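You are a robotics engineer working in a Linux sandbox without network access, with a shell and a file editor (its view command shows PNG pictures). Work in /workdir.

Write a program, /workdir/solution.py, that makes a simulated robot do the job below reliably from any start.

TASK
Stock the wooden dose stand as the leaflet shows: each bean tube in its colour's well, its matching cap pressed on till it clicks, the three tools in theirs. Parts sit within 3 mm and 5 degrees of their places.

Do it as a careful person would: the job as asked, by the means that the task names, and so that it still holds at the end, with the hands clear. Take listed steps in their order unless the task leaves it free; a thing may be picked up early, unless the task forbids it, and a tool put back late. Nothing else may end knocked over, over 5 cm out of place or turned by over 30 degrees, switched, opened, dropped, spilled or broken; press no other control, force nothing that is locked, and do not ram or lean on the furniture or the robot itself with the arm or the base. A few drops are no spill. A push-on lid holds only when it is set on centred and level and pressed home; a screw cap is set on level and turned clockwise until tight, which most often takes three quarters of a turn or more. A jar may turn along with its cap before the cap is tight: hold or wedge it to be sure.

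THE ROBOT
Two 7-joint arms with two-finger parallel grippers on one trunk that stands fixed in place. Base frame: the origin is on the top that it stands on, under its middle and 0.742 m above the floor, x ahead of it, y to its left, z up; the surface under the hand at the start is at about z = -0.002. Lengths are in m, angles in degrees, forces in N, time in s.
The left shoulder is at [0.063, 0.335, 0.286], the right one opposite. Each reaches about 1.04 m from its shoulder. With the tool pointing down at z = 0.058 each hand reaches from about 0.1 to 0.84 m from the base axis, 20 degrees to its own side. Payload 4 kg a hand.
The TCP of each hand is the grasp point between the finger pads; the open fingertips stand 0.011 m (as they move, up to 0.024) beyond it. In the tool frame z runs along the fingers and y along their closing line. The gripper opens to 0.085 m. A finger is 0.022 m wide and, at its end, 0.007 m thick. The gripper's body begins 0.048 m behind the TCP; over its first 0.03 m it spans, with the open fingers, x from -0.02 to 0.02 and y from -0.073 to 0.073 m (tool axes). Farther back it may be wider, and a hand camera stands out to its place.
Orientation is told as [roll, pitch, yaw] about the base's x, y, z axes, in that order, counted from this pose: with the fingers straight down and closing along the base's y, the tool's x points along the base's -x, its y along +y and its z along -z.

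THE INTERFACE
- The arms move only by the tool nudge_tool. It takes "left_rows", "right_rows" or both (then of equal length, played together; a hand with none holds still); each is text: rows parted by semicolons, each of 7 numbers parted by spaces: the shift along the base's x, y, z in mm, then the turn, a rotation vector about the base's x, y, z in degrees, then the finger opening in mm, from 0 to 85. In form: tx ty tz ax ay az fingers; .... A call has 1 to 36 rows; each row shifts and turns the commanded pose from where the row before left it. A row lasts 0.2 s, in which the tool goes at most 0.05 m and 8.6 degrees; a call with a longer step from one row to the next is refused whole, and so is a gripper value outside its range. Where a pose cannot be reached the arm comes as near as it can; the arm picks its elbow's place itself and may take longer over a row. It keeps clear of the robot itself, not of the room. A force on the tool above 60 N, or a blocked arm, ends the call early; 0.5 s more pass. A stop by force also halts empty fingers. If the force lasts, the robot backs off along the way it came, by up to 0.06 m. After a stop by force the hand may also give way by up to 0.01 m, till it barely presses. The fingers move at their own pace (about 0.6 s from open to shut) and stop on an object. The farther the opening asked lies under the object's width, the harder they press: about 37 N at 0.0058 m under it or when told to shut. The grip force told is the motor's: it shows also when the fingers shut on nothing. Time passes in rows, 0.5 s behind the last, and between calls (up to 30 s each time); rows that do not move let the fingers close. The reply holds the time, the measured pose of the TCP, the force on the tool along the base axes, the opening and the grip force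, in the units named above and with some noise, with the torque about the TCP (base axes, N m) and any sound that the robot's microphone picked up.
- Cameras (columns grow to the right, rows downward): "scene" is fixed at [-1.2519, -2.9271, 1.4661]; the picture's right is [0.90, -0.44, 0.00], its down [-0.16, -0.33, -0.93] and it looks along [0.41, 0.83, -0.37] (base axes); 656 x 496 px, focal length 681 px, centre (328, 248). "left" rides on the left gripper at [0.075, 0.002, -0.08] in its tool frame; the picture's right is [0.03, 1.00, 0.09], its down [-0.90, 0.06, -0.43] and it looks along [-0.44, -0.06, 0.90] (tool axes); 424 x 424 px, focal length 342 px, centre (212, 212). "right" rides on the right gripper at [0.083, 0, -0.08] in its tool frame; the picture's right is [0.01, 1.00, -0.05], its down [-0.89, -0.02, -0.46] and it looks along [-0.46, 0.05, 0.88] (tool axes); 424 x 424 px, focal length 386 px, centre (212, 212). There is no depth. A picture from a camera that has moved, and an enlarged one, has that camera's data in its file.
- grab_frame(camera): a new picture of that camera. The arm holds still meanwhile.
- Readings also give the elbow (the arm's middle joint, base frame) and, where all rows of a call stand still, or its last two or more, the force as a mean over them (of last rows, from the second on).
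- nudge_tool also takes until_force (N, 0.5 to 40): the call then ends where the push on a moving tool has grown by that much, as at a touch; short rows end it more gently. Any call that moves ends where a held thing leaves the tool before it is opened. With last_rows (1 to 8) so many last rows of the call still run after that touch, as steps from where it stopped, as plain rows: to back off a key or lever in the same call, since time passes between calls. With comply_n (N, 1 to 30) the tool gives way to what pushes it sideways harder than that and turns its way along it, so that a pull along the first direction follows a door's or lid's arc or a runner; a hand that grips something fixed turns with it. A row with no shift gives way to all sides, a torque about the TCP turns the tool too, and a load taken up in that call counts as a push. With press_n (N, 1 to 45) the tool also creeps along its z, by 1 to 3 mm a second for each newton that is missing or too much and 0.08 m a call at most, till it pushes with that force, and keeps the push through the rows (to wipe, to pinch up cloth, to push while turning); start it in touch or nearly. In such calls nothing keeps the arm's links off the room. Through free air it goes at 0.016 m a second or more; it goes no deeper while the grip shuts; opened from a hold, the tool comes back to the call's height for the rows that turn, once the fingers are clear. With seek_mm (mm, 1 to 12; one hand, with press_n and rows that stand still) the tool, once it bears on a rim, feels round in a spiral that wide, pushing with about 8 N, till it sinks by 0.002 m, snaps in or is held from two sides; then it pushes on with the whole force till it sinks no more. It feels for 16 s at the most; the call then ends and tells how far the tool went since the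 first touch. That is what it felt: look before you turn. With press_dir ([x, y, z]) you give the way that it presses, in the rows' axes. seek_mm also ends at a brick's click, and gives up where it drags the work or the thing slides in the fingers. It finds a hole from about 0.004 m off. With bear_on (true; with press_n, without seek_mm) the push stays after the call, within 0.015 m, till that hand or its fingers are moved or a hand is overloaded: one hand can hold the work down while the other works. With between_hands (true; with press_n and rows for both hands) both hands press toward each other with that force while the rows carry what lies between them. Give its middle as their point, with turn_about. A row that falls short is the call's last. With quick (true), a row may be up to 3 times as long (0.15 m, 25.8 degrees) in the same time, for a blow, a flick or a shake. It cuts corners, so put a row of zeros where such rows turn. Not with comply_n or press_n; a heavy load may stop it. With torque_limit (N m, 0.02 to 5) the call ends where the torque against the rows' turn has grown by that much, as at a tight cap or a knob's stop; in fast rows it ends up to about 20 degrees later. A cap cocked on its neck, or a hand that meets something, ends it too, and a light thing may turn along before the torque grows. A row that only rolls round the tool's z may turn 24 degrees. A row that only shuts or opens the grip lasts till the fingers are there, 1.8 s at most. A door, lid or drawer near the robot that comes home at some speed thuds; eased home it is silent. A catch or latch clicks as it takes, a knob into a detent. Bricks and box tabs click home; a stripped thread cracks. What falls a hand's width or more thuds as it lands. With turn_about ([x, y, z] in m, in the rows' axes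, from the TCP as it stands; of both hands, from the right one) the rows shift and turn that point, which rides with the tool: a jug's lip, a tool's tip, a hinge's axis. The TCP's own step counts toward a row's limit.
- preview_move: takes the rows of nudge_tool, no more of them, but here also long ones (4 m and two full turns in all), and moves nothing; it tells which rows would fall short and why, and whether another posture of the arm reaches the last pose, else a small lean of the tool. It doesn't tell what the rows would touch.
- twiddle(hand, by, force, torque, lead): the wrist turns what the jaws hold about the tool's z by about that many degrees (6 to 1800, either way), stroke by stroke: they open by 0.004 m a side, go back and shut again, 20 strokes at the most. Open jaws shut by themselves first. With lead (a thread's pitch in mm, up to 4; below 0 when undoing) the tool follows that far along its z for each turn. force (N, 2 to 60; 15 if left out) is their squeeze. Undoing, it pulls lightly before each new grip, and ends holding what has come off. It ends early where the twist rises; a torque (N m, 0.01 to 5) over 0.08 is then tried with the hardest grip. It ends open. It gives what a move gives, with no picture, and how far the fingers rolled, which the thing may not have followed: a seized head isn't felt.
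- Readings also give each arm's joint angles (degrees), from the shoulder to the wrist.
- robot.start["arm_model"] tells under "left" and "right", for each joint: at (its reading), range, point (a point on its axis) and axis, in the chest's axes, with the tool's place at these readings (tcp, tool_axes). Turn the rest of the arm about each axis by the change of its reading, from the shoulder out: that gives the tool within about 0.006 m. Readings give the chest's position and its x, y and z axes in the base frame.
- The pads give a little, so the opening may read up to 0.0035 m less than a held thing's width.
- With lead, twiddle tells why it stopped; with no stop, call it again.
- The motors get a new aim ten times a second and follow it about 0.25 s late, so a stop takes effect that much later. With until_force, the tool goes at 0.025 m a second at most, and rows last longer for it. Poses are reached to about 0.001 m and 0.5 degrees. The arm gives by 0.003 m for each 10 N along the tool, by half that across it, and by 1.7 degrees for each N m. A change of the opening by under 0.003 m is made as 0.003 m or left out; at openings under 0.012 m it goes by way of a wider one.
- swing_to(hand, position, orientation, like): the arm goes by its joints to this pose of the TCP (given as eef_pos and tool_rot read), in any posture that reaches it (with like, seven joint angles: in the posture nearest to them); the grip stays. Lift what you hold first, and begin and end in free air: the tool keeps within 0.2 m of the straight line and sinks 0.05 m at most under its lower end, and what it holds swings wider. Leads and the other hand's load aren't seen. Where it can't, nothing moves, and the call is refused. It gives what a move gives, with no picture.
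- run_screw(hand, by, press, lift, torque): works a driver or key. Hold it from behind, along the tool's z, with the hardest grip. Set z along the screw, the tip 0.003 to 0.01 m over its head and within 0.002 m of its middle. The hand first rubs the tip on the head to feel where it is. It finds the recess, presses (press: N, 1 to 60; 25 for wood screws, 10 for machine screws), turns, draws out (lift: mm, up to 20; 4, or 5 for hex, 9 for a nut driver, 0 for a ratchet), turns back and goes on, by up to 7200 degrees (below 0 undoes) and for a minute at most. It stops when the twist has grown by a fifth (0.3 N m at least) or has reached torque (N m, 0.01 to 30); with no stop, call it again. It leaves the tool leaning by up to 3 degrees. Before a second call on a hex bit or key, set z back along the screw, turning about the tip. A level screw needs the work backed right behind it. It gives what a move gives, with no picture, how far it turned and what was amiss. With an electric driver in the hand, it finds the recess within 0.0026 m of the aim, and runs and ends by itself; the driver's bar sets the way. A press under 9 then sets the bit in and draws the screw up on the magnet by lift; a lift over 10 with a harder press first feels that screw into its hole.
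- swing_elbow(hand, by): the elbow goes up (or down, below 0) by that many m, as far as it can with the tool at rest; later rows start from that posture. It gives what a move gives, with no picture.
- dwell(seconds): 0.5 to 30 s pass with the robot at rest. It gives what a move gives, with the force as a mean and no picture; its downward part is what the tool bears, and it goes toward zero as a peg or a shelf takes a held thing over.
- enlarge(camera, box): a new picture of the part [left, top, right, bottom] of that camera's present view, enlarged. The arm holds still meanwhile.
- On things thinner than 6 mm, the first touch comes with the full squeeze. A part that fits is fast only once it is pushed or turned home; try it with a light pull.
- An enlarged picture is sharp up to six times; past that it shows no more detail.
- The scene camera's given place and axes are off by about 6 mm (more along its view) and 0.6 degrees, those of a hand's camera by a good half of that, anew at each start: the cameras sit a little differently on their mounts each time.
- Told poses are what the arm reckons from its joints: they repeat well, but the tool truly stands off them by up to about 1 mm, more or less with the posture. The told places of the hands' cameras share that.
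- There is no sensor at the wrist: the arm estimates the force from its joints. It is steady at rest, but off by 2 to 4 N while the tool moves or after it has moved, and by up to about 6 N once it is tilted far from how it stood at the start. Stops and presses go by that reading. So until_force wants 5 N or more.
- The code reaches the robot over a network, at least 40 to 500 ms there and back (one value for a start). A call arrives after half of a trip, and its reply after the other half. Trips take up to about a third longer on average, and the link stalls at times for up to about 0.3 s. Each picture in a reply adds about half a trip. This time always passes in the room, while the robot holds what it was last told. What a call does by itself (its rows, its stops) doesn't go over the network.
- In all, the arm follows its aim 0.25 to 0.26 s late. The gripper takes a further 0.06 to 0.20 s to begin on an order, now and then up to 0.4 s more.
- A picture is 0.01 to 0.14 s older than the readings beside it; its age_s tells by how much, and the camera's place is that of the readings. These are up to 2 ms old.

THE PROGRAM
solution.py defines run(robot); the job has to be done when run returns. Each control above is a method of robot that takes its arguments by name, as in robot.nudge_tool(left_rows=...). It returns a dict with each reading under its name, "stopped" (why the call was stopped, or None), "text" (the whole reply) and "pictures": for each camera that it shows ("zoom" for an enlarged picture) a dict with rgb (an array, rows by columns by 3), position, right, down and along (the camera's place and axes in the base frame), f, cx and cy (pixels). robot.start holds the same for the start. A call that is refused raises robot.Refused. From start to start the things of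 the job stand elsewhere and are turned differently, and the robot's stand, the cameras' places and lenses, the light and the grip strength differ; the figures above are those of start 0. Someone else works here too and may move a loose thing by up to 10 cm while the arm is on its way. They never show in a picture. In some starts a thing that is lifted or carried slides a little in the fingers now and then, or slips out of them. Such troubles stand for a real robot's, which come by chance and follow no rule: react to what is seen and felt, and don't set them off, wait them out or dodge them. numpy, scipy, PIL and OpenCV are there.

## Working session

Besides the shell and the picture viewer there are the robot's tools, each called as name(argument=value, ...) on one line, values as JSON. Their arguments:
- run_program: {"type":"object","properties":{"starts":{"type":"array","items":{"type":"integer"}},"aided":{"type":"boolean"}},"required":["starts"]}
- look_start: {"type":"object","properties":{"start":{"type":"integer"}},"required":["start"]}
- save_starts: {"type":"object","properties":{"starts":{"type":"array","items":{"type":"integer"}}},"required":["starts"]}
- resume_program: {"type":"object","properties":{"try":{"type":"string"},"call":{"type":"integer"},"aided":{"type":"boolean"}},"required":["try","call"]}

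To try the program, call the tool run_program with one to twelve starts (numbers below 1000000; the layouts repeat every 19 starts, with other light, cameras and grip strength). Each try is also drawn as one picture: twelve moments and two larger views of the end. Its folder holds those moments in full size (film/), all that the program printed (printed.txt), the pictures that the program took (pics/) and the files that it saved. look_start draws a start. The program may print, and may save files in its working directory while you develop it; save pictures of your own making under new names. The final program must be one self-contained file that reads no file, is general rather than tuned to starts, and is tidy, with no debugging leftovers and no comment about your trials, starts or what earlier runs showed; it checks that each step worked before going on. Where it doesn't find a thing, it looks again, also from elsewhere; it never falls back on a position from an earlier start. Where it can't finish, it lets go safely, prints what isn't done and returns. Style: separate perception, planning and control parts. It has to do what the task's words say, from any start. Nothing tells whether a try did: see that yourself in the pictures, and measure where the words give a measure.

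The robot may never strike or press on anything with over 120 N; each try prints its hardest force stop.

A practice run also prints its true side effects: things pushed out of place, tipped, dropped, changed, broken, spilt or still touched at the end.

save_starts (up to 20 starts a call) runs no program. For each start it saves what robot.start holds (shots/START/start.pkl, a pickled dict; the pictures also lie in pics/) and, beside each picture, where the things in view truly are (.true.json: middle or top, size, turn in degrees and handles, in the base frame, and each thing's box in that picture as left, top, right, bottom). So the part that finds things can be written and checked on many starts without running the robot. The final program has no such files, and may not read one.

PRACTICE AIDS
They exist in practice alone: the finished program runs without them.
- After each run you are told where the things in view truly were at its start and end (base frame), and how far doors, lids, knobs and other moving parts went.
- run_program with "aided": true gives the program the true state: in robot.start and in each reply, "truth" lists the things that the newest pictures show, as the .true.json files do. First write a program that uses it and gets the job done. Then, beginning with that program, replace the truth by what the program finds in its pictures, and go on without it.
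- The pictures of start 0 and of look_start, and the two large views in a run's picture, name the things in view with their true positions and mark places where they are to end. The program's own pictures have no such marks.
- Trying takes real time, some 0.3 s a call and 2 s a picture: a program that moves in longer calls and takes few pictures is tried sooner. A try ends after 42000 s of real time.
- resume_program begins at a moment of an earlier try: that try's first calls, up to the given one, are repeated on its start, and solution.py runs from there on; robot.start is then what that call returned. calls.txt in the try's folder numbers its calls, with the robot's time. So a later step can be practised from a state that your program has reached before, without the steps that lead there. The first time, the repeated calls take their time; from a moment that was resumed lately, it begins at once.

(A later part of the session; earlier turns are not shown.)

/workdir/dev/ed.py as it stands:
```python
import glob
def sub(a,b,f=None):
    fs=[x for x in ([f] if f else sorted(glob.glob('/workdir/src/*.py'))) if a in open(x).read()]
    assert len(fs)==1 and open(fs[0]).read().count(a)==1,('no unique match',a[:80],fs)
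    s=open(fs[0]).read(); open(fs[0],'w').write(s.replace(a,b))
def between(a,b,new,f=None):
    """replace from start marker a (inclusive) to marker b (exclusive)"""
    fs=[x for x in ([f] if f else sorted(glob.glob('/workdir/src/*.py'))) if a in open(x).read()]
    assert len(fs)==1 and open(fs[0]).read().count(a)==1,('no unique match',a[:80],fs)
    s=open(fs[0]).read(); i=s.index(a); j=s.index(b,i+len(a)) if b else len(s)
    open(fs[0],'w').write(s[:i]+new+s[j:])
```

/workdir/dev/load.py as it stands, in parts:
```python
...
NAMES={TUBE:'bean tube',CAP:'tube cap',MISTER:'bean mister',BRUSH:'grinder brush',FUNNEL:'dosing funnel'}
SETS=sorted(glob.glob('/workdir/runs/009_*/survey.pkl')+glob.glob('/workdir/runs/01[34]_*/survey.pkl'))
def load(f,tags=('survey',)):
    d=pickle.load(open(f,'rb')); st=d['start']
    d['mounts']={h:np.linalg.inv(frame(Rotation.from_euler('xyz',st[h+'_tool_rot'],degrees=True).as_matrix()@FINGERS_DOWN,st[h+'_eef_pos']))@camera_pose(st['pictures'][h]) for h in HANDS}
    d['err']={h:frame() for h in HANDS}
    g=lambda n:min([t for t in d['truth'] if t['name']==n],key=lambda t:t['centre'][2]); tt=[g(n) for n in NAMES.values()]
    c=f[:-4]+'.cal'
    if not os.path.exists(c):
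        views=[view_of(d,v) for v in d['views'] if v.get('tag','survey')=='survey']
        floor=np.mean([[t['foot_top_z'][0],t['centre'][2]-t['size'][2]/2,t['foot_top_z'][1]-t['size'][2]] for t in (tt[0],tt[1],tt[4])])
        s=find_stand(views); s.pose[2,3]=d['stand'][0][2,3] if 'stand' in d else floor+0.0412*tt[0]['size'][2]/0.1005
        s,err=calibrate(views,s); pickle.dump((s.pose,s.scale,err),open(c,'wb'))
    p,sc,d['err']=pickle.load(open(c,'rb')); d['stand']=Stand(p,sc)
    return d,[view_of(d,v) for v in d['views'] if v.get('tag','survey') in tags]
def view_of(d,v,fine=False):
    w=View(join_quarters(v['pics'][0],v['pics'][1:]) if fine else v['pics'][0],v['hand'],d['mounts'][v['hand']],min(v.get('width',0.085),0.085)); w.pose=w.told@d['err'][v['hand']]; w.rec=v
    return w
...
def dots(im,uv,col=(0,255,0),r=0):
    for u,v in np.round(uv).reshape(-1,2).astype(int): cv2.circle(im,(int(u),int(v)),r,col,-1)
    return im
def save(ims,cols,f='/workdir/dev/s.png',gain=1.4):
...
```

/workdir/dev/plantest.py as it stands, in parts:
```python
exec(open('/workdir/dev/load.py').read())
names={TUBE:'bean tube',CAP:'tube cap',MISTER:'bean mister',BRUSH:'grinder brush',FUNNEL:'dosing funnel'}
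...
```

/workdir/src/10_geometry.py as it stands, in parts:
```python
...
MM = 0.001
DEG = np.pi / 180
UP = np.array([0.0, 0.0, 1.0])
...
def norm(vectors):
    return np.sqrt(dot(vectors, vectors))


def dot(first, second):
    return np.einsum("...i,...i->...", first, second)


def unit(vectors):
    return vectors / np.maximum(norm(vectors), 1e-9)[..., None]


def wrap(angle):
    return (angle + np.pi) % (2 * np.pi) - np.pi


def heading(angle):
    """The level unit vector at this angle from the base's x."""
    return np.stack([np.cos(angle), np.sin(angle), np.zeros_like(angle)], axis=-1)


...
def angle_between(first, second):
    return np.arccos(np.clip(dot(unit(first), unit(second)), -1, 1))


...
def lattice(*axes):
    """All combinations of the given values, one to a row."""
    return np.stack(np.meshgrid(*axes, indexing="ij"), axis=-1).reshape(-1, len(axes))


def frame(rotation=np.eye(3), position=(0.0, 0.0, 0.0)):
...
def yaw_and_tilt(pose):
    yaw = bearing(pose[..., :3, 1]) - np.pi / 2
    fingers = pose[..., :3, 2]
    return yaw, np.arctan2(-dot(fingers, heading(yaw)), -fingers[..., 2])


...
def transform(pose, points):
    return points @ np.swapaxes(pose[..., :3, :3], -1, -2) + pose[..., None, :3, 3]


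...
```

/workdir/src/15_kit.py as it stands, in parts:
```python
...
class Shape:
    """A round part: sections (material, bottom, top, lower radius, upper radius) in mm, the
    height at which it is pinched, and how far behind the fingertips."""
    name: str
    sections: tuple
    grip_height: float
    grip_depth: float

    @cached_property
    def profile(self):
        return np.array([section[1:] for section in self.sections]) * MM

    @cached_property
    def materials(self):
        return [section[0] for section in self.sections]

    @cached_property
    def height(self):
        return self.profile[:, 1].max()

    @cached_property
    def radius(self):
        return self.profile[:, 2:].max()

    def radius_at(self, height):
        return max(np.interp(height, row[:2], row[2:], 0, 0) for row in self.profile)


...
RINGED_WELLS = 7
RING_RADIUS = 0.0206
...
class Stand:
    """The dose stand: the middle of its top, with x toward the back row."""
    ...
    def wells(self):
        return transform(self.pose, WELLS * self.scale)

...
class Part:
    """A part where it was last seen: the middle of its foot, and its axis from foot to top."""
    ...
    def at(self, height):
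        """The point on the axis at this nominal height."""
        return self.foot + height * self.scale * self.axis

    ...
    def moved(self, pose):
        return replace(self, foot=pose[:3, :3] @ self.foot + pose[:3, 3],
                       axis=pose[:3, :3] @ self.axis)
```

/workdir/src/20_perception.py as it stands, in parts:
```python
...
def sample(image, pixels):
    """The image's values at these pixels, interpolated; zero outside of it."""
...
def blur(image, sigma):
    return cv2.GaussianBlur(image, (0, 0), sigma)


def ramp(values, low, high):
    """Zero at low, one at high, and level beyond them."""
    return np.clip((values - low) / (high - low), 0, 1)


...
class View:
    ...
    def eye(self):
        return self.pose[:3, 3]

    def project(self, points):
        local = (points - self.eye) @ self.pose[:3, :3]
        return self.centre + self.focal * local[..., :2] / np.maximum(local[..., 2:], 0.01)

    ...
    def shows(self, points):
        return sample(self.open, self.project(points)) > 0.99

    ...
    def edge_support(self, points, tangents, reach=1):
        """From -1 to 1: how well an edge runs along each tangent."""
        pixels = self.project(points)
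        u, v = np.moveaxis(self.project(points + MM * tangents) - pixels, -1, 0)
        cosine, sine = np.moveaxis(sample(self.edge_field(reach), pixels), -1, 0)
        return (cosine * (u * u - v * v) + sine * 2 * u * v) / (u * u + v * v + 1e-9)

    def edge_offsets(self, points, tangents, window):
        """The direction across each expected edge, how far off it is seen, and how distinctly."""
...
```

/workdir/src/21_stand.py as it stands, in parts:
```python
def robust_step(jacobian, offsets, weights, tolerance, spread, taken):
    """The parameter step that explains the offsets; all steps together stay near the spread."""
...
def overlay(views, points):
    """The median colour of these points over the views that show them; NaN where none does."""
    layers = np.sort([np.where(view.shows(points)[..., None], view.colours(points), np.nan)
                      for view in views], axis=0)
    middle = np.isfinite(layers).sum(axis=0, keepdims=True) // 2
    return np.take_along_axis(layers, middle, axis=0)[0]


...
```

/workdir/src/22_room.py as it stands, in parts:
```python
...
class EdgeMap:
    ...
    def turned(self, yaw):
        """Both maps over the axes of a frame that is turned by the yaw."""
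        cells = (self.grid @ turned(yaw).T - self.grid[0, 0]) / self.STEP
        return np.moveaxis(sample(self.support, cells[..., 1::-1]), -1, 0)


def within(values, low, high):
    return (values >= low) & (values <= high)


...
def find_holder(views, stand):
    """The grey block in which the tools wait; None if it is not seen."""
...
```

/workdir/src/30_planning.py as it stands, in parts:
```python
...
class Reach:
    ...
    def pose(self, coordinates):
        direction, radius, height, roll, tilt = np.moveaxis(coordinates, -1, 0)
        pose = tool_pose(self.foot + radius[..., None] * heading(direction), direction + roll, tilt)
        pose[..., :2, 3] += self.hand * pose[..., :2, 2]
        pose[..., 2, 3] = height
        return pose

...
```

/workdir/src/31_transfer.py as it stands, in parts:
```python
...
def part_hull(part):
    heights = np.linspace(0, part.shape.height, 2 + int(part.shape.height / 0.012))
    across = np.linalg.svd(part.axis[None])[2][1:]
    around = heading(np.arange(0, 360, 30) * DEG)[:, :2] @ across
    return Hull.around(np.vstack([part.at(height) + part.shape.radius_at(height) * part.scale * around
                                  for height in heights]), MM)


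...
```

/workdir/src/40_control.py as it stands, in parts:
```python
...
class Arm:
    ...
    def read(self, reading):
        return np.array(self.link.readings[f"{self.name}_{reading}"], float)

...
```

View /workdir/dev/s.png

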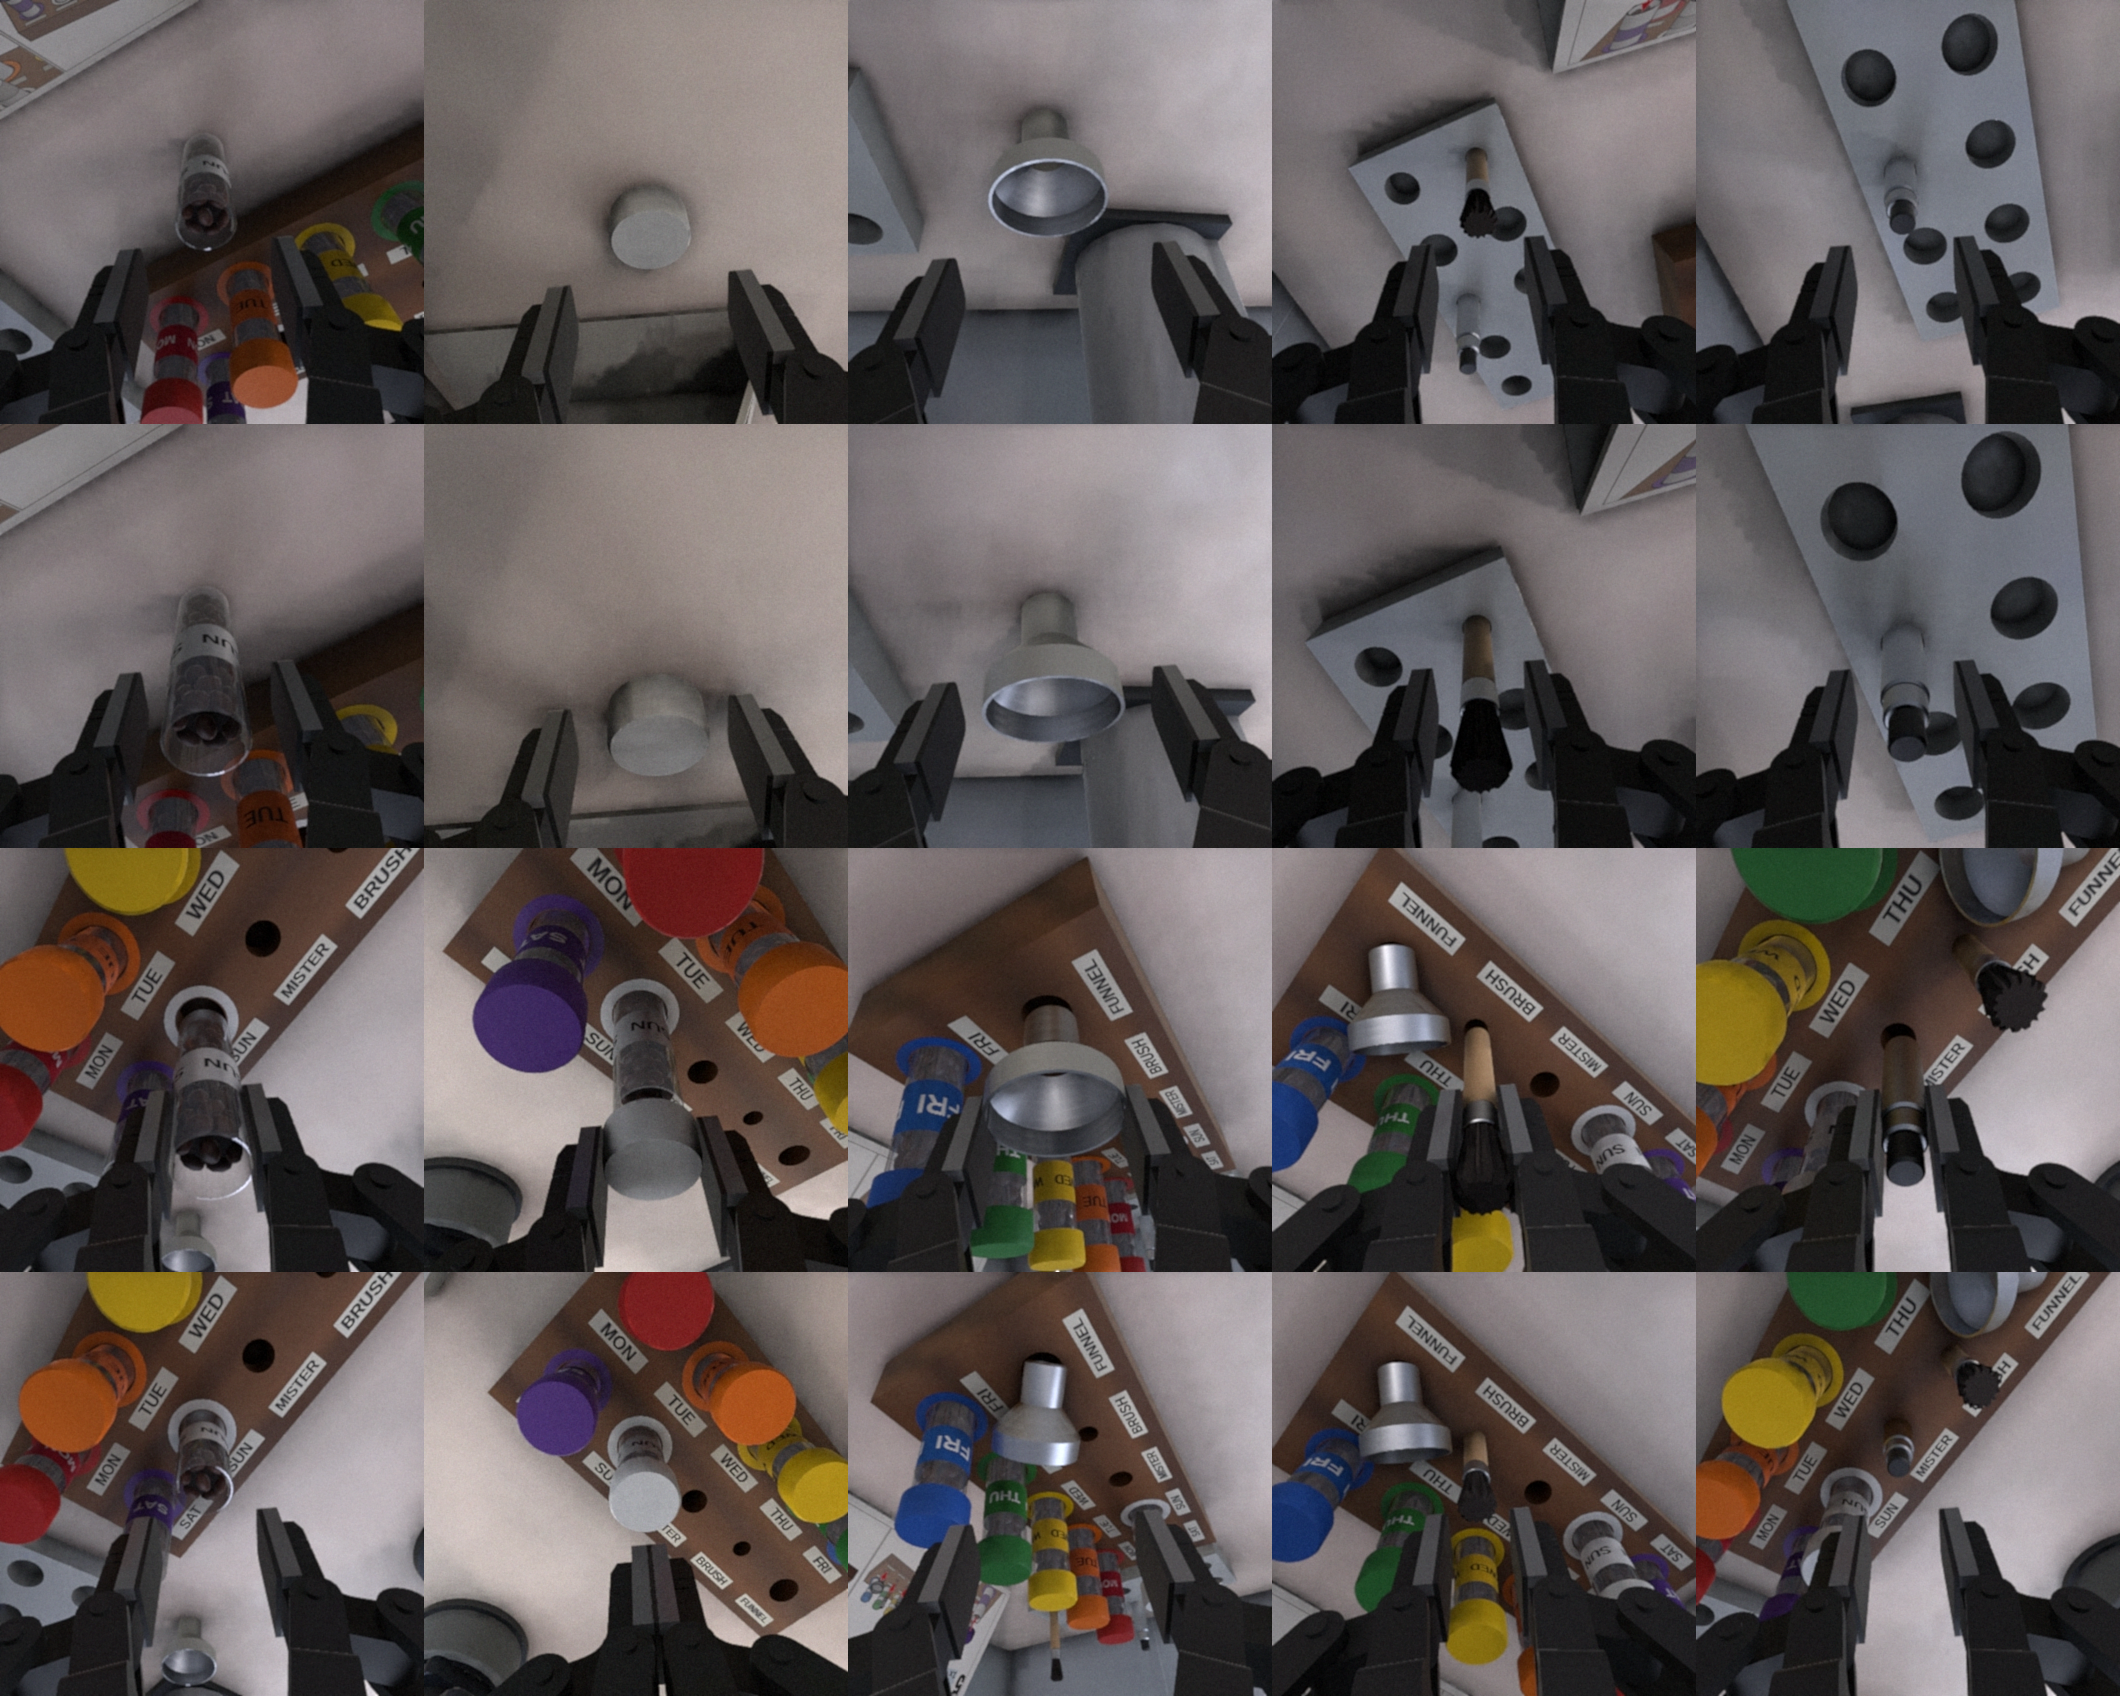

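```bash
cd /workdir && cat > src/23_parts.py <<'E'
EDGE_TRUST = {"beans": 0.3, "glass": 0.7}
WHITE = RINGED_WELLS - 1
VIEW_ANGLES = np.linspace(2, 178, 45) * DEG


def section_at(shape, points, skin=0.0):
    """The index of the opaque section in which each point, in the part's frame, lies; else -1."""
    heights, radii = points[..., 2], norm(points[..., :2])
    index = np.full(heights.shape, -1)
    for number, (bottom, top, *ends) in enumerate(shape.profile):
        if shape.materials[number] != "glass":
            index[within(heights, bottom + skin / 9, top - skin / 9)
                  & (radii < np.interp(heights, (bottom, top), ends) - skin)] = number
    return index


def spread_evenly(weights, count):
    """The indices of so many items, drawn at equal steps of their summed weight."""
    summed = np.cumsum(weights)
    return np.searchsorted(summed, (np.arange(count) + 0.5) / count * summed[-1])


def outline(shape, eye, count):
    """Points and tangents of the edges that an eye in the xz plane of the part's frame sees."""
    points, tangents, trust = [], [], []
    for material, (bottom, top, lower, upper) in zip(shape.materials, shape.profile):
        for height, radius in ((bottom, lower), (top, upper)):
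            around = heading(np.arange(0, 2 * np.pi, MM / 2 / radius))
            points.extend(height * UP + radius * around)
            tangents.extend(np.cross(UP, around))
        slope = (upper - lower) / (top - bottom)
        cosine = (lower + slope * (eye[2] - bottom)) / eye[0]
        for side in (-1, 1) if abs(cosine) < 1 else ():
            out = heading(side * np.arccos(cosine))
            line = np.linspace(bottom * UP + lower * out, top * UP + upper * out,
                               int(2 * (top - bottom) / MM))
            points.extend(line)
            tangents.extend([unit(UP + slope * out)] * len(line))
        trust += [EDGE_TRUST.get(material, 1.0)] * (len(points) - len(trust))
    points, tangents = np.array(points), np.array(tangents)
    toward = unit(eye - points)
    sight = points + np.geomspace(MM / 2, 0.1, 30)[:, None, None] * toward
    seen = (section_at(shape, sight, MM / 4) < 0).all(axis=0)
    chosen = spread_evenly(seen * norm(np.cross(tangents, toward)) * trust, count)
    return points[chosen], tangents[chosen]


def patches(shape, eye, count):
    """For each telling material: points on it that the eye sees, and how much of it shows."""
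    middle = shape.height / 2 * UP
    along, side = unit(middle - eye), np.array([0.0, 1.0, 0.0])
    plane = middle + lattice(np.arange(-60, 61, 2), np.arange(-26, 27, 2)) * MM @ [
        np.cross(along, side), side]
    rays = plane + np.arange(-60, 61, 2)[:, None, None] * MM * unit(plane - eye)
    sections = section_at(shape, rays)
    first = (sections >= 0).argmax(axis=0), np.arange(len(plane))
    struck = np.array([*shape.materials, ""])[sections[first]]
    depths = [ndimage.distance_transform_edt((struck == material).reshape(61, 27)).ravel()
              for material in shape.cues]
    return (np.array([rays[first][spread_evenly(np.minimum(depth, 2) ** 2, count)]
                      for depth in depths]), ramp(np.sum(depths, axis=1), 0, 50))


@lru_cache(maxsize=None)
def templates(shape, distance):
    """The outline and the patches for each of the view angles."""
    eyes = shape.height / 2 * UP + distance * turned(0, VIEW_ANGLES)[:, :, 2]
    rows = [(*outline(shape, eye, 48), *patches(shape, eye, 10)) for eye in eyes]
    return [np.array(column) for column in zip(*rows)]


def facing(part, eye):
    """The part's frame, turned about its axis so that x points toward the eye."""
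    side = unit(np.cross(part.axis, eye - part.foot))
    return frame(np.stack([np.cross(side, part.axis), side, part.axis], axis=-1), part.foot)


def hue_and_saturation(rgb):
    red, green, blue = np.moveaxis(rgb, -1, 0)
    return (np.arctan2(np.sqrt(3) * (green - blue), 2 * red - green - blue),
            np.ptp(rgb, axis=-1) / (rgb.max(axis=-1) + 12))


class Palette:
    """The colours of the wells' rings in this light."""

    def __init__(self, views, stand):
        around = 0.85 * RING_RADIUS * stand.scale * heading(np.arange(0, 360, 20) * DEG)
        rings = np.nanmedian(overlay(views, stand.wells[:, None] + around), axis=1)
        self.balance = rings[WHITE].mean() / rings[WHITE]
        self.hues, self.saturations = hue_and_saturation(rings[:WHITE] * self.balance)

    def likeness(self, view, material, well):
        """From 0 to 1 at each pixel: how much it looks like this material of a part."""
        rgb = blur(view.rgb, 0.7) * self.balance
        hue, saturation = hue_and_saturation(rgb)
        plain = ramp(saturation, 0.45, 0.25)
        if material == "colour" and well != WHITE:
            off = np.abs(wrap(hue[..., None] - self.hues))
            lead = np.delete(off, well, axis=-1).min(axis=-1) - off[..., well]
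            return (ramp(lead, -6 * DEG, 6 * DEG) * ramp(off[..., well], 35 * DEG, 20 * DEG)
                    * ramp(saturation / self.saturations[well], 0.45, 0.75))
        if material == "colour":
            return plain * ramp(view.shade, 0.5, 0.75)
        if material == "wood":
            return (ramp(np.abs(hue - 28 * DEG), 30 * DEG, 15 * DEG) * ramp(saturation, 0.15, 0.3)
                    * ramp(saturation, 0.7, 0.55) * ramp(view.shade, 0.3, 0.5))
        if material == "beans":
            return ramp(saturation, 0.6, 0.4) * ramp(view.shade, 0.8, 0.55)
        if material == "black":
            return plain * ramp(view.shade, 0.75, 0.45)
        return plain


def evidence(view, parts, likeness, ground):
    """For a stack of guesses: the support of the edges and of each cue, and the weight of each."""
    toward = view.eye - parts.middle
    distance = 0.17 if np.median(norm(toward)) < 0.28 else 0.5
    index = np.abs(angle_between(parts.axis, toward)[:, None] - VIEW_ANGLES).argmin(axis=1)
    edges, tangents, spots, shares = (column[index] for column in templates(parts.shape, distance))
    poses = facing(parts, view.eye)
    edges = transform(poses, edges * parts.scale)
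    spots = transform(poses[:, None], spots * parts.scale)
    points = [edges, *np.moveaxis(spots, 1, 0)]
    values = [view.edge_support(edges, tangents @ np.swapaxes(poses[:, :3, :3], 1, 2),
                                1 if distance > 0.3 else 2)]
    values += [sample(image, view.project(cue)) for image, cue in zip(likeness, points[1:])]
    weights = [view.shows(cue) * (cue[..., 2] > ground[:, None] - MM) for cue in points]
    shares = np.column_stack([np.ones(len(index)), shares]).T
    return (shares * [(value * weight).mean(axis=1) for value, weight in zip(values, weights)],
            shares * [weight.mean(axis=1) for weight in weights])


E
python3 - <<'E'
exec(open('/workdir/dev/ed.py').read())
sub('''    def project(self, points):
''','''    @cached_property
    def shade(self):
        """The brightness of each pixel against that of the bright things around it."""
        grey = blur(self.rgb, 0.7).mean(axis=-1)
        around = ndimage.percentile_filter(grey[4::8, 4::8], 75, size=11)
        return grey / (cv2.resize(blur(around, 1), grey.shape[::-1]) + 1)

    def project(self, points):
''')
sub('''    @cached_property
    def height(self):''','''    @cached_property
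    def cues(self):
        return sorted(set(self.materials) - {"glass"})

    @cached_property
    def height(self):''')
E
cat > dev/lite.py <<'E'
exec(open('/workdir/dev/load.py').read())
for f in SETS:
    d,_=load(f,())
    for v in d['views']: v['pics']=v['pics'][:1]
    d['stand']=(d['stand'].pose,d['stand'].scale)
    for p in d['start']['pictures'].values(): p['rgb']=None
    pickle.dump(d,open('/workdir/dev/data/%s.pkl'%f.split('/')[-2].replace('_start','_'),'wb'))
E
mkdir -p dev/data; python3 dev/lite.py; ls -la dev/data
cat >> dev/load.py <<'E'
LITE=sorted(glob.glob('/workdir/dev/data/*.pkl'))
def lite(f,tags=('survey','park')):
    d=pickle.load(open(f if '/' in f else f'/workdir/dev/data/{f}.pkl','rb')); d['stand']=Stand(*d['stand'])
    return d,[view_of(d,v) for v in d['views'] if v.get('tag','survey') in tags]
E
python3 - <<'E'
exec(open('/workdir/dev/load.py').read())
for f in LITE:
    d,V=lite(f); p=Palette(V,d['stand']); print(f[-10:],len(V),p.balance.round(2),(p.hues/DEG).round(),p.saturations.round(2),round(d['stand'].scale,3),len([t for t in d['truth'] if t['name'] in NAMES.values()]))
d,V=lite(LITE[0]); print(np.array([np.r_[v.eye,v.pose[:3,2]] for v in V]).round(2))
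E
```

```text
total 479504
drwxr-xr-x 2 agent agent     4096 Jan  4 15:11 .
drwxr-xr-x 3 agent agent     4096 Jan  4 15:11 ..
-rw-r--r-- 1 agent agent 10808184 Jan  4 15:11 009_0.pkl
-rw-r--r-- 1 agent agent 10807446 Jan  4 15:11 009_11.pkl
-rw-r--r-- 1 agent agent 10807949 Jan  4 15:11 009_12.pkl
-rw-r--r-- 1 agent agent 10808174 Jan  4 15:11 009_14.pkl
-rw-r--r-- 1 agent agent 10808169 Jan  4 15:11 009_16.pkl
-rw-r--r-- 1 agent agent 10807453 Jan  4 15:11 009_4.pkl
-rw-r--r-- 1 agent agent 10808193 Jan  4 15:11 009_5.pkl
-rw-r--r-- 1 agent agent 10808265 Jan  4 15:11 009_6.pkl
-rw-r--r-- 1 agent agent 53142596 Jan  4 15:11 013_0.pkl
-rw-r--r-- 1 agent agent 60191549 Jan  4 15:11 014_20.pkl
-rw-r--r-- 1 agent agent 58546425 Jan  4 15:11 014_21.pkl
-rw-r--r-- 1 agent agent 60191398 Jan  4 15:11 014_28.pkl
-rw-r--r-- 1 agent agent 55853634 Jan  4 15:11 014_32.pkl
-rw-r--r-- 1 agent agent 59649257 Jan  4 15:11 014_33.pkl
-rw-r--r-- 1 agent agent 56936588 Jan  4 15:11 014_34.pkl
/009_0.pkl 20 [1.02 1.   0.98] [   3.   24.   51.  132. -136.  -93.] [0.64 0.74 0.73 0.43 0.59 0.42] 1.001 17
009_11.pkl 20 [1.01 1.01 0.98] [  -3.   18.   45.  122. -140.  -95.] [0.57 0.61 0.62 0.37 0.55 0.37] 1.036 16
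009_12.pkl 20 [1.01 0.96 1.03] [   5.   25.   51.  132. -134.  -92.] [0.63 0.69 0.68 0.37 0.53 0.39] 0.974 17
009_14.pkl 20 [0.96 1.03 1.02] [  -2.   23.   49.  123. -139.  -95.] [0.64 0.7  0.72 0.42 0.6  0.45] 1.02 17
009_16.pkl 20 [0.95 1.03 1.03] [   4.   23.   49.  133. -136.  -95.] [0.61 0.68 0.67 0.38 0.52 0.35] 1.028 17
/009_4.pkl 20 [1.02 0.98 0.99] [  -0.   21.   48.  128. -137.  -94.] [0.6  0.66 0.68 0.39 0.58 0.41] 0.983 16
/009_5.pkl 20 [1.   0.99 1.01] [   5.   25.   50.  128. -136.  -93.] [0.64 0.72 0.73 0.41 0.56 0.42] 1.024 17
/009_6.pkl 20 [1.   0.97 1.03] [   4.   24.   50.  128. -138.  -93.] [0.64 0.72 0.71 0.44 0.6  0.41] 0.977 17
/013_0.pkl 18 [1.02 1.   0.98] [   4.   26.   51.  129. -137.  -92.] [0.69 0.77 0.77 0.45 0.62 0.43] 1.0 17
014_20.pkl 18 [0.96 0.99 1.05] [   4.   23.   49.  125. -137.  -92.] [0.6  0.64 0.62 0.35 0.53 0.37] 0.975 17
014_21.pkl 18 [1.05 1.01 0.95] [  -4.   18.   45.  122. -139.  -99.] [0.66 0.72 0.75 0.42 0.59 0.45] 1.035 17
014_28.pkl 18 [1.01 1.01 0.98] [  -0.   21.   47.  121. -136.  -95.] [0.6  0.72 0.76 0.39 0.57 0.44] 0.989 17
014_32.pkl 18 [1.03 1.01 0.97] [   1.   23.   47.  122. -135.  -95.] [0.58 0.65 0.65 0.34 0.51 0.4 ] 0.996 17
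014_33.pkl 18 [1.07 0.97 0.96] [   1.   22.   47.  125. -138.  -96.] [0.65 0.76 0.77 0.44 0.62 0.45] 1.021 17
014_34.pkl 18 [1.   0.97 1.03] [   4.   24.   50.  128. -136.  -92.] [0.63 0.73 0.75 0.42 0.58 0.42] 0.991 17
[[ 0.32  0.18  0.51  0.31  0.01 -0.95]
 [ 0.45  0.11  0.51  0.06  0.3  -0.95]
 [ 0.24  0.08  0.51  0.07  0.3  -0.95]
 [ 0.41  0.24  0.51 -0.3   0.07 -0.95]
 [ 0.66  0.24  0.49 -0.35  0.07 -0.93]
 [ 0.39  0.24  0.51 -0.09 -0.3  -0.95]
 [ 0.31  0.07  0.32 -0.07 -0.43 -0.9 ]
 [ 0.39  0.    0.3  -0.65  0.06 -0.75]
 [ 0.31 -0.05  0.34  0.07  0.19 -0.98]
 [ 0.25  0.    0.32  0.43 -0.07 -0.9 ]
 [ 0.32 -0.19  0.51  0.33 -0.04 -0.94]
 [ 0.45 -0.11  0.51  0.05 -0.34 -0.94]
 [ 0.24 -0.08  0.51  0.05 -0.33 -0.94]
 [ 0.42 -0.24  0.51 -0.33 -0.06 -0.94]
 [ 0.66 -0.24  0.49 -0.38 -0.05 -0.92]
 [ 0.39 -0.25  0.51 -0.08  0.32 -0.94]
 [ 0.31 -0.08  0.32 -0.05  0.46 -0.89]
 [ 0.39  0.    0.3  -0.68 -0.05 -0.74]
 [ 0.31  0.05  0.34  0.05 -0.21 -0.98]
 [ 0.24 -0.    0.32  0.46  0.05 -0.88]]
```

```bash
cd /workdir && cat >> src/23_parts.py <<'E'
def in_sight(points, eye, solids):
    """Whether the eye's way to each point is free of these solids."""
    ways = points + np.geomspace(1.5 * MM, 0.16, 24)[:, None, None] * unit(eye - points)
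    return np.all([solid.distance(ways) > 0 for solid in solids] + [ways[..., 2] > -1], axis=(0, 1))


def part_edges(part, view, window, solids):
    """Measures a part's outline in one view."""
    pose = facing(part, view.eye)
    points, tangents = outline(part.shape, (view.eye - part.foot) @ pose[:3, :3] / part.scale, 240)
    points, tangents = transform(pose, points * part.scale), tangents @ pose[:3, :3].T
    across, offsets, weights = view.edge_offsets(points, tangents, window)
    return points, across, offsets, weights * in_sight(points, view.eye, solids)


def fit_part(part, views, spread, solids=(), axes=np.eye(3), window=4 * MM):
    """Shifts and turns a part, about as far as the spread along and about these axes allows,
    till its outline lies on the edges in the views."""
    taken = np.zeros(6)
    for width in np.geomspace(window, MM, 5):
        pivot, rows = part.at(part.shape.grip_height), []
        for view in views:
            points, across, offsets, weights = part_edges(part, view, width, solids)
            rows.append(np.column_stack([across @ axes, np.cross(points - pivot, across) @ axes,
                                         offsets, weights]))
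        rows = np.vstack(rows)
        step = robust_step(rows[:, :6], rows[:, 6], rows[:, 7], width / 3, spread, taken)
        taken += step
        turn = Rotation.from_rotvec(axes @ step[3:]).as_matrix()
        part = part.moved(frame(turn, pivot - turn @ pivot + axes @ step[:3]))
    return part


E
cat >> dev/load.py <<'E'
SH={s.name:s for s in NAMES}
def tpart(d,t):
    sh=[s for s in NAMES if NAMES[s]==t['name']][0]
    return Part(sh,d['stand'].scale,np.r_[t['centre'][:2],(t['foot_top_z'][0]+t['centre'][2]-t['size'][2]/2+t['foot_top_z'][1]-t['size'][2])/3],UP)
def target(d,v):
    sh=SH[v.rec['tag'].split()[0][:-1]]; c=[t for t in v.rec['truth'] if t['name']==NAMES[sh]]
    if not c: return None,None
    t=min(c,key=lambda t:norm(np.array(t['centre'][:2])-v.rec['pose'][:2,3])); return tpart(d,t),t
def crop(v,p,size=500,half=None,draw=True,others=()):
    c=v.project(p.middle); h=half or 0.6*np.ptp(v.project(part_hull(p).centres),axis=0).max(); k=size/2/h
    M=np.array([[k,0,size/2-k*c[0]],[0,k,size/2-k*c[1]]]); im=cv2.warpAffine(v.rgb,M,(size,size),flags=cv2.INTER_CUBIC)
    im*=150/np.percentile(im,90)
    for q,col in zip(([p] if draw else [])+list(others),((0,255,0),(255,0,0),(0,0,255))):
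        P=facing(q,v.eye); pts,_=outline(q.shape,(v.eye-q.foot)@P[:3,:3]/q.scale,160); dots(im,v.project(transform(P,pts*q.scale))*k+M[:,2],col,1 if size>300 else 0)
    return im
E
cat > /tmp/a.py <<'E'
exec(open('/workdir/dev/load.py').read())
ims=[]
for f in ('28','20'):
  d,_=load(f'/workdir/runs/014_start{f}/survey.pkl',())
  for tag in ('tube1 down','funnel9 down','brush8 down','mister7 down'):
    v=view_of(d,[r for r in d['views'] if r['tag']==tag][0],True); p,t=target(d,v)
    q=fit_part(p,[v],np.array([2*MM,2*MM,.1*MM,1e-4,1e-4,1e-4]),window=2*MM); print(tag,(q.foot-p.foot)/MM,t['size'],d['stand'].scale)
    ims.append(crop(v,q))
  del d
save(ims,4,gain=1.2)
E
python3 /tmp/a.py
```

```text
tube1 down [ 0.41074403  0.30169979 -0.00712757] [0.026, 0.026, 0.099] 0.9890498452251768
funnel9 down [ 0.50058394 -0.39520103 -0.03342674] [0.047, 0.047, 0.047] 0.9890498452251768
brush8 down [ 0.1552468   0.29732538 -0.00174506] [0.017, 0.017, 0.105] 0.9890498452251768
mister7 down [-0.6982374  -0.26214768  0.00369341] [0.017, 0.017, 0.079] 0.9890498452251768
tube1 down [-0.03265051 -0.03602635  0.0028524 ] [0.026, 0.026, 0.098] 0.9749722876698941
funnel9 down [ 0.6519937  -0.5421833  -0.04466778] [0.047, 0.047, 0.047] 0.9749722876698941
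brush8 down [ 0.7144357  -0.52314485  0.00033751] [0.017, 0.017, 0.104] 0.9749722876698941
mister7 down [-0.12886744 -0.36808064 -0.00325472] [0.017, 0.017, 0.078] 0.9749722876698941
```

View /workdir/dev/s.png

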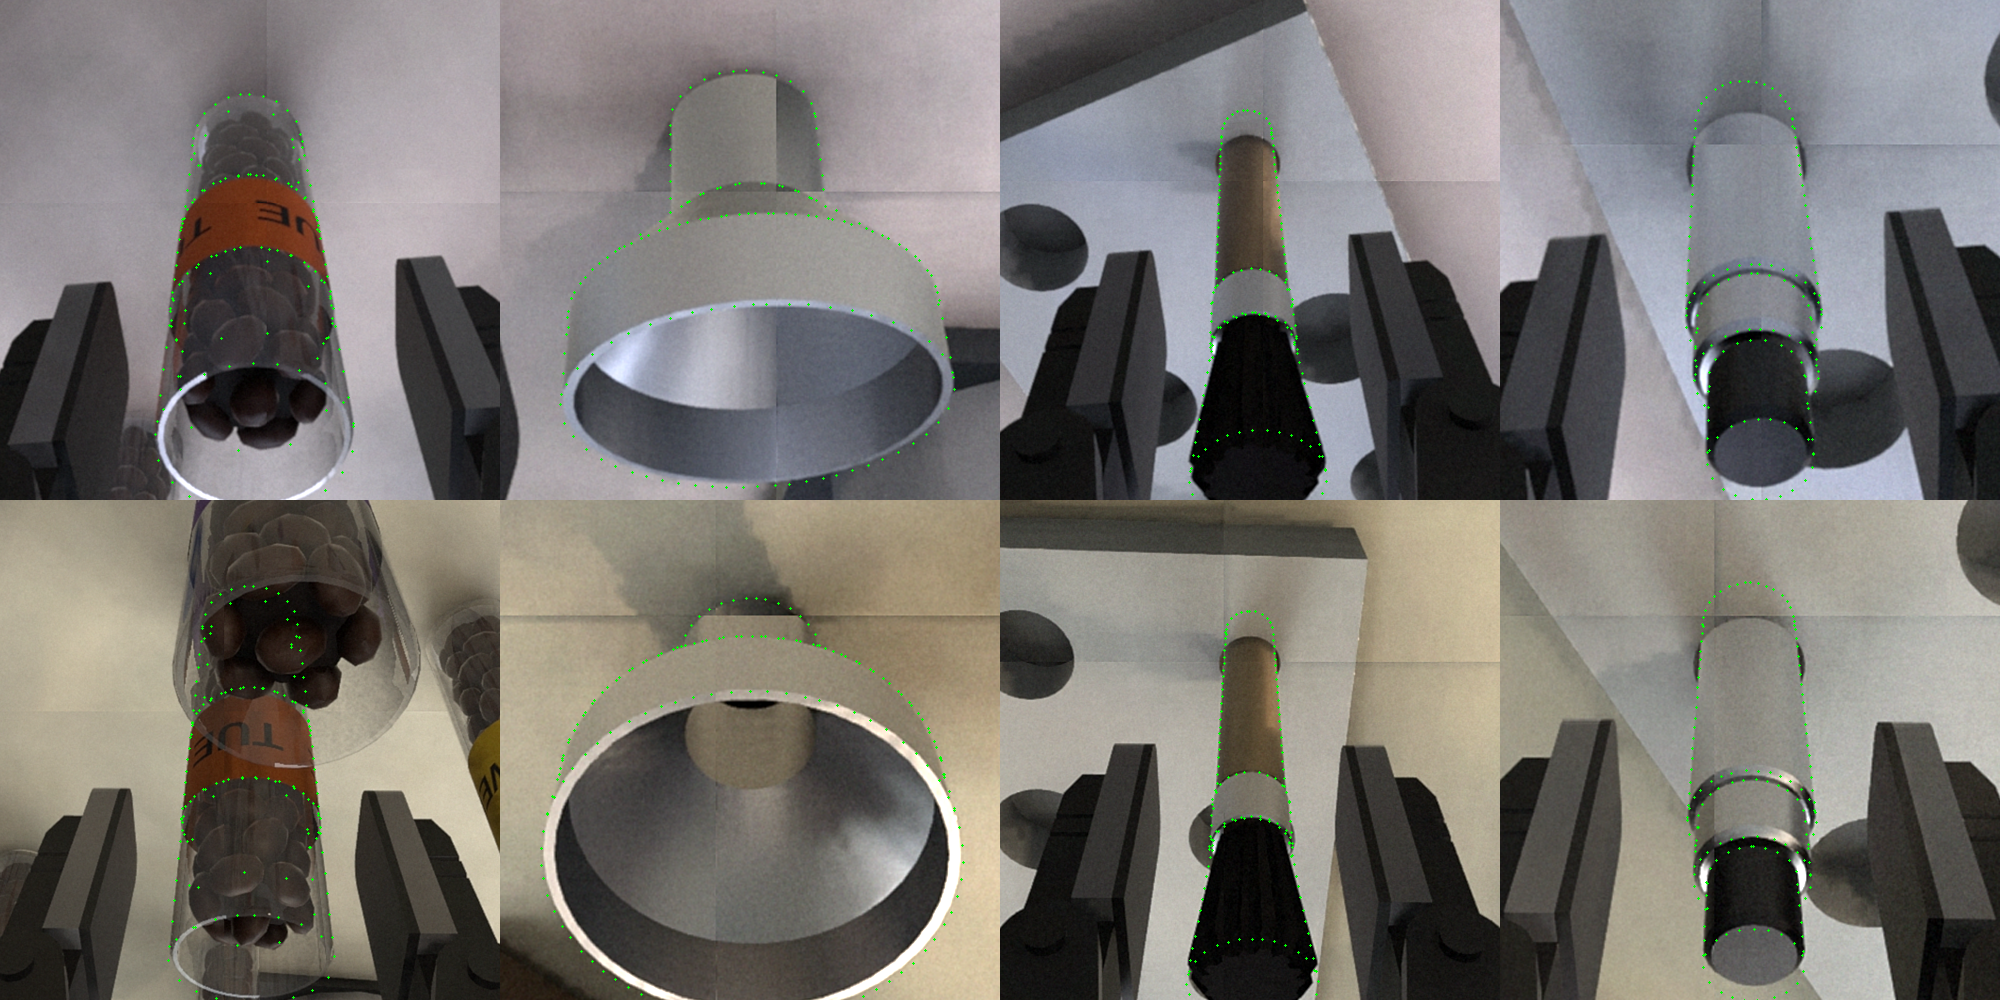

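```bash
cd /workdir && cat > dev/prof.py <<'E'
exec(open('/workdir/dev/load.py').read())
data={s:[] for s in NAMES}
for f in LITE[8:]:
    d,V=lite(f); hold=find_holder([v for v in V if v.eye[2]>0.4 and v.hand=='left'],d['stand'])
    for r in d['views']:
        if r['tag'].split()[-1] in('hover','down','after'):
            v=view_of(d,r); p,t=target(d,v)
            if p is None or t['tilt']>0 or norm(p.foot[:2]-r['pose'][:2,3])>0.03: continue
            others=[tpart(d,o).rod for o in r['truth'] if o['name'] in NAMES.values() and o is not t and o['tilt']<3 and norm(np.array(o['centre'][:2])-p.foot[:2])>0.01]
            sol=others+[d['stand'].block]+([hold] if hold else [])
            q=fit_part(p,[v],np.array([1*MM,1*MM,.1*MM,1e-4,1e-4,1e-4]),sol,window=2*MM)
            pts,ac,off,w=part_edges(q,v,1.3*MM,sol); loc=(pts-q.foot)/q.scale
            data[p.shape].append((loc,ac,off+ac@(q.foot-p.foot),w,(q.foot-p.foot)@turned(yaw_and_tilt(r['pose'])[0]),r['tag'].split()[-1]))
for sh,D in data.items():
    circ=sorted({(round(z,5),round(r,5)) for b,t,l,u in sh.profile for z,r in((b,l),(t,u))}); n=2*len(circ)+len(sh.profile); rows=[]
    for k,(loc,ac,off,w,_,_) in enumerate(D):
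        J=np.zeros((len(loc),n+2*len(D))); rad=norm(loc[:,:2]); out=dot(unit(loc*(1,1,0)),ac); done=np.zeros(len(loc),bool)
        for i,(z,r) in enumerate(circ):
            m=(abs(loc[:,2]-z)<2e-5)&(abs(rad-r)<2e-5); J[m,2*i]=ac[m,2]; J[m,2*i+1]=out[m]; done|=m
        for i,(b,t,l,u) in enumerate(sh.profile):
            m=~done&within(loc[:,2],b,t)&(abs(rad-np.interp(loc[:,2],(b,t),(l,u)))<5e-5); J[m,2*len(circ)+i]=out[m]
        J[:,n+2*k:n+2*k+2]=ac[:,:2]; rows.append(np.column_stack([J,off,w]))
    R=np.vstack(rows); s=robust_step(R[:,:-2],R[:,-2],R[:,-1],0.3*MM,np.r_[[1*MM]*n,[0.2*MM]*2*len(D)],0*R[0,:-2])/MM
    print(sh.name,len(D))
    for tag in('hover','down','after'): e=np.array([x[4] for x in D if x[5]==tag])/MM; print('  ',tag,'fit-truth',e.mean(0).round(2),e.std(0).round(2),abs(e).max(0).round(2))
    W=lambda j:(R[:,-1]*(R[:,j]!=0)).sum()/max((R[:,j]!=0).sum(),1)
    for i,(z,r) in enumerate(circ): print('   circle z %.1f r %.2f -> %.1f %.2f  w %.2f n %d'%(z/MM,r/MM,z/MM+s[2*i],r/MM+s[2*i+1],W(2*i),(R[:,2*i]!=0).sum()/len(D)))
    print('   sides',s[2*len(circ):n].round(2),[round(W(j),2) for j in range(2*len(circ),n)])
E
time python3 dev/prof.py
```

```text
tube 137
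   hover fit-truth [ 0.22  0.06 -0.  ] [0.43 0.39 0.  ] [1.13 0.99 0.01]
   down fit-truth [ 0.26  0.04 -0.  ] [0.47 0.37 0.01] [1.26 0.76 0.03]
   after fit-truth [ 0.22 -0.06 -0.  ] [0.42 0.42 0.  ] [1.31 1.16 0.01]
   circle z 0.0 r 13.30 -> 0.4 13.26  w 0.47 n 24
   circle z 3.0 r 11.00 -> 4.2 10.63  w 0.48 n 6
   circle z 45.0 r 11.00 -> 45.0 11.00  w 0.00 n 0
   circle z 45.0 r 13.30 -> 46.7 13.40  w 0.97 n 17
   circle z 45.0 r 13.50 -> 46.7 13.43  w 0.97 n 26
   circle z 72.0 r 11.00 -> 72.4 10.94  w 0.77 n 6
   circle z 72.0 r 13.30 -> 72.1 13.55  w 0.98 n 22
   circle z 72.0 r 13.50 -> 72.1 13.57  w 0.98 n 32
   circle z 91.0 r 11.00 -> 90.6 10.78  w 0.79 n 11
   circle z 100.5 r 13.30 -> 100.3 12.84  w 0.84 n 33
   sides [-0.13 -0.36 -0.02 -0.15  0.01] [np.float64(0.73), np.float64(0.73), np.float64(0.98), np.float64(0.94), np.float64(0.97)]
cap 137
   hover fit-truth [-0.18 -0.   -0.02] [0.5  0.51 0.01] [1.31 1.49 0.04]
   down fit-truth [-0.23 -0.03 -0.03] [0.56 0.54 0.01] [1.62 1.48 0.06]
   after fit-truth [-0.2  -0.18 -0.01] [0.57 0.33 0.01] [1.44 0.98 0.03]
   circle z 0.0 r 16.60 -> -0.2 16.62  w 0.96 n 71
   circle z 16.3 r 16.60 -> 15.8 15.85  w 0.91 n 141
   sides [-0.04] [np.float64(0.99)]
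mister 20
   hover fit-truth [ 0.21  0.08 -0.  ] [0.25 0.54 0.  ] [0.44 1.02 0.01]
   down fit-truth [ 0.17  0.08 -0.  ] [0.28 0.55 0.  ] [0.69 0.96 0.01]
   after fit-truth [-0.59 -0.16 -0.01] [0.48 0.29 0.  ] [1.09 0.6  0.01]
   circle z 0.0 r 8.60 -> 0.0 8.60  w 0.00 n 29
   circle z 56.5 r 7.20 -> 56.8 7.28  w 0.97 n 24
   circle z 56.5 r 8.60 -> 56.7 8.55  w 0.97 n 34
   circle z 67.5 r 5.60 -> 66.9 5.61  w 1.00 n 19
   circle z 67.5 r 7.20 -> 67.7 7.13  w 0.99 n 29
   circle z 80.4 r 5.60 -> 79.7 5.32  w 0.93 n 32
   sides [-0.07  0.09 -0.05] [np.float64(0.58), np.float64(0.98), np.float64(1.0)]
brush 18
   hover fit-truth [ 0.01  0.1  -0.  ] [0.37 0.4  0.  ] [0.61 0.92 0.01]
   down fit-truth [-0.12  0.18 -0.  ] [0.35 0.4  0.  ] [0.72 0.93 0.01]
   after fit-truth [0.11 0.25 0.  ] [0.41 0.1  0.  ] [0.73 0.39 0.01]
   circle z 0.0 r 6.05 -> 0.0 6.05  w 0.00 n 23
   circle z 69.0 r 6.05 -> 69.0 6.05  w 0.00 n 0
   circle z 69.0 r 6.60 -> 68.7 6.52  w 0.97 n 24
   circle z 80.5 r 6.20 -> 79.9 6.01  w 1.00 n 20
   circle z 80.5 r 6.60 -> 80.2 6.22  w 1.00 n 24
   circle z 106.0 r 8.40 -> 105.0 8.17  w 0.74 n 52
   sides [ 0.08 -0.16 -0.08] [np.float64(0.72), np.float64(1.0), np.float64(1.0)]
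funnel 17
   hover fit-truth [ 0.04  0.03 -0.03] [0.56 0.44 0.01] [1.13 0.84 0.04]
   down fit-truth [-0.14  0.11 -0.03] [0.61 0.36 0.01] [0.9  0.79 0.05]
   after fit-truth [-0.12  0.2  -0.01] [0.32 0.45 0.01] [0.4  0.9  0.03]
   circle z 0.0 r 11.05 -> 0.2 11.00  w 0.75 n 14
   circle z 21.0 r 11.05 -> 20.7 11.21  w 0.85 n 1
   circle z 36.0 r 24.00 -> 35.7 23.86  w 0.85 n 101
   circle z 48.0 r 24.00 -> 47.4 23.96  w 0.98 n 109
   sides [ 0.   0.2 -0.2] [np.float64(0.94), np.float64(0.68), np.float64(0.96)]
real	0m30.230s
user	0m31.045s
sys	0m0.766s
```

```bash
cd /workdir && python3 - <<'E'
exec(open('/workdir/dev/ed.py').read())
between('TUBE = Shape(','STAND_HEIGHT =','''TUBE = Shape("tube", (("glass", 0, 46.7, 13.2, 13.3), ("beans", 4, 46.7, 10.7, 10.7),
                      ("colour", 46.7, 72.1, 13.5, 13.5), ("beans", 72.1, 90.5, 10.8, 10.8),
                      ("glass", 72.1, 100.4, 13.4, 13.0)), 0.083, 0.014)
CAP = Shape("cap", (("colour", 0, 14.6, 16.6, 16.6), ("colour", 14.6, 16.1, 16.6, 15.6)),
            0.009, 0.007)
MISTER = Shape("mister", (("metal", 0, 56.7, 8.55, 8.55), ("metal", 56.7, 67.3, 7.25, 7.2),
                          ("black", 67.3, 79.8, 5.6, 5.35)), 0.051, 0.005)
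BRUSH = Shape("brush", (("wood", 0, 68.7, 6.1, 6.1), ("metal", 68.7, 80.1, 6.5, 6.3),
                        ("black", 80.1, 105.2, 6.0, 8.2)), 0.075, 0.012)
FUNNEL = Shape("funnel", (("metal", 0, 20.7, 11.05, 11.05), ("metal", 20.7, 35.7, 11.05, 23.85),
                          ("metal", 35.7, 47.5, 23.85, 23.85)), 0.042, 0.007)

''')
E
cat > /tmp/a.py <<'E'
exec(open('/workdir/dev/load.py').read())
ims=[]
for f in ('28',):
  d,_=load(f'/workdir/runs/014_start{f}/survey.pkl',())
  for tag in ('cap1 down','cap4 down','cap6 down'):
    v=view_of(d,[r for r in d['views'] if r['tag']==tag][0],True); p,t=target(d,v)
    q=fit_part(p,[v],np.array([2*MM,2*MM,.1*MM,1e-4,1e-4,1e-4]),window=2*MM); print(tag,(q.foot-p.foot)/MM,t['size'],d['stand'].scale)
    ims.append(crop(v,q))
  del d
save(ims,3,gain=1.2)
E
python3 /tmp/a.py
```

```text
cap1 down [-0.37757981 -0.9920986   0.00729883] [0.033, 0.033, 0.016] 0.9890498452251768
cap4 down [-0.28851231 -0.54697125 -0.01211496] [0.033, 0.033, 0.016] 0.9890498452251768
cap6 down [-1.72318206 -0.54386363 -0.01247232] [0.033, 0.033, 0.016] 0.9890498452251768
```

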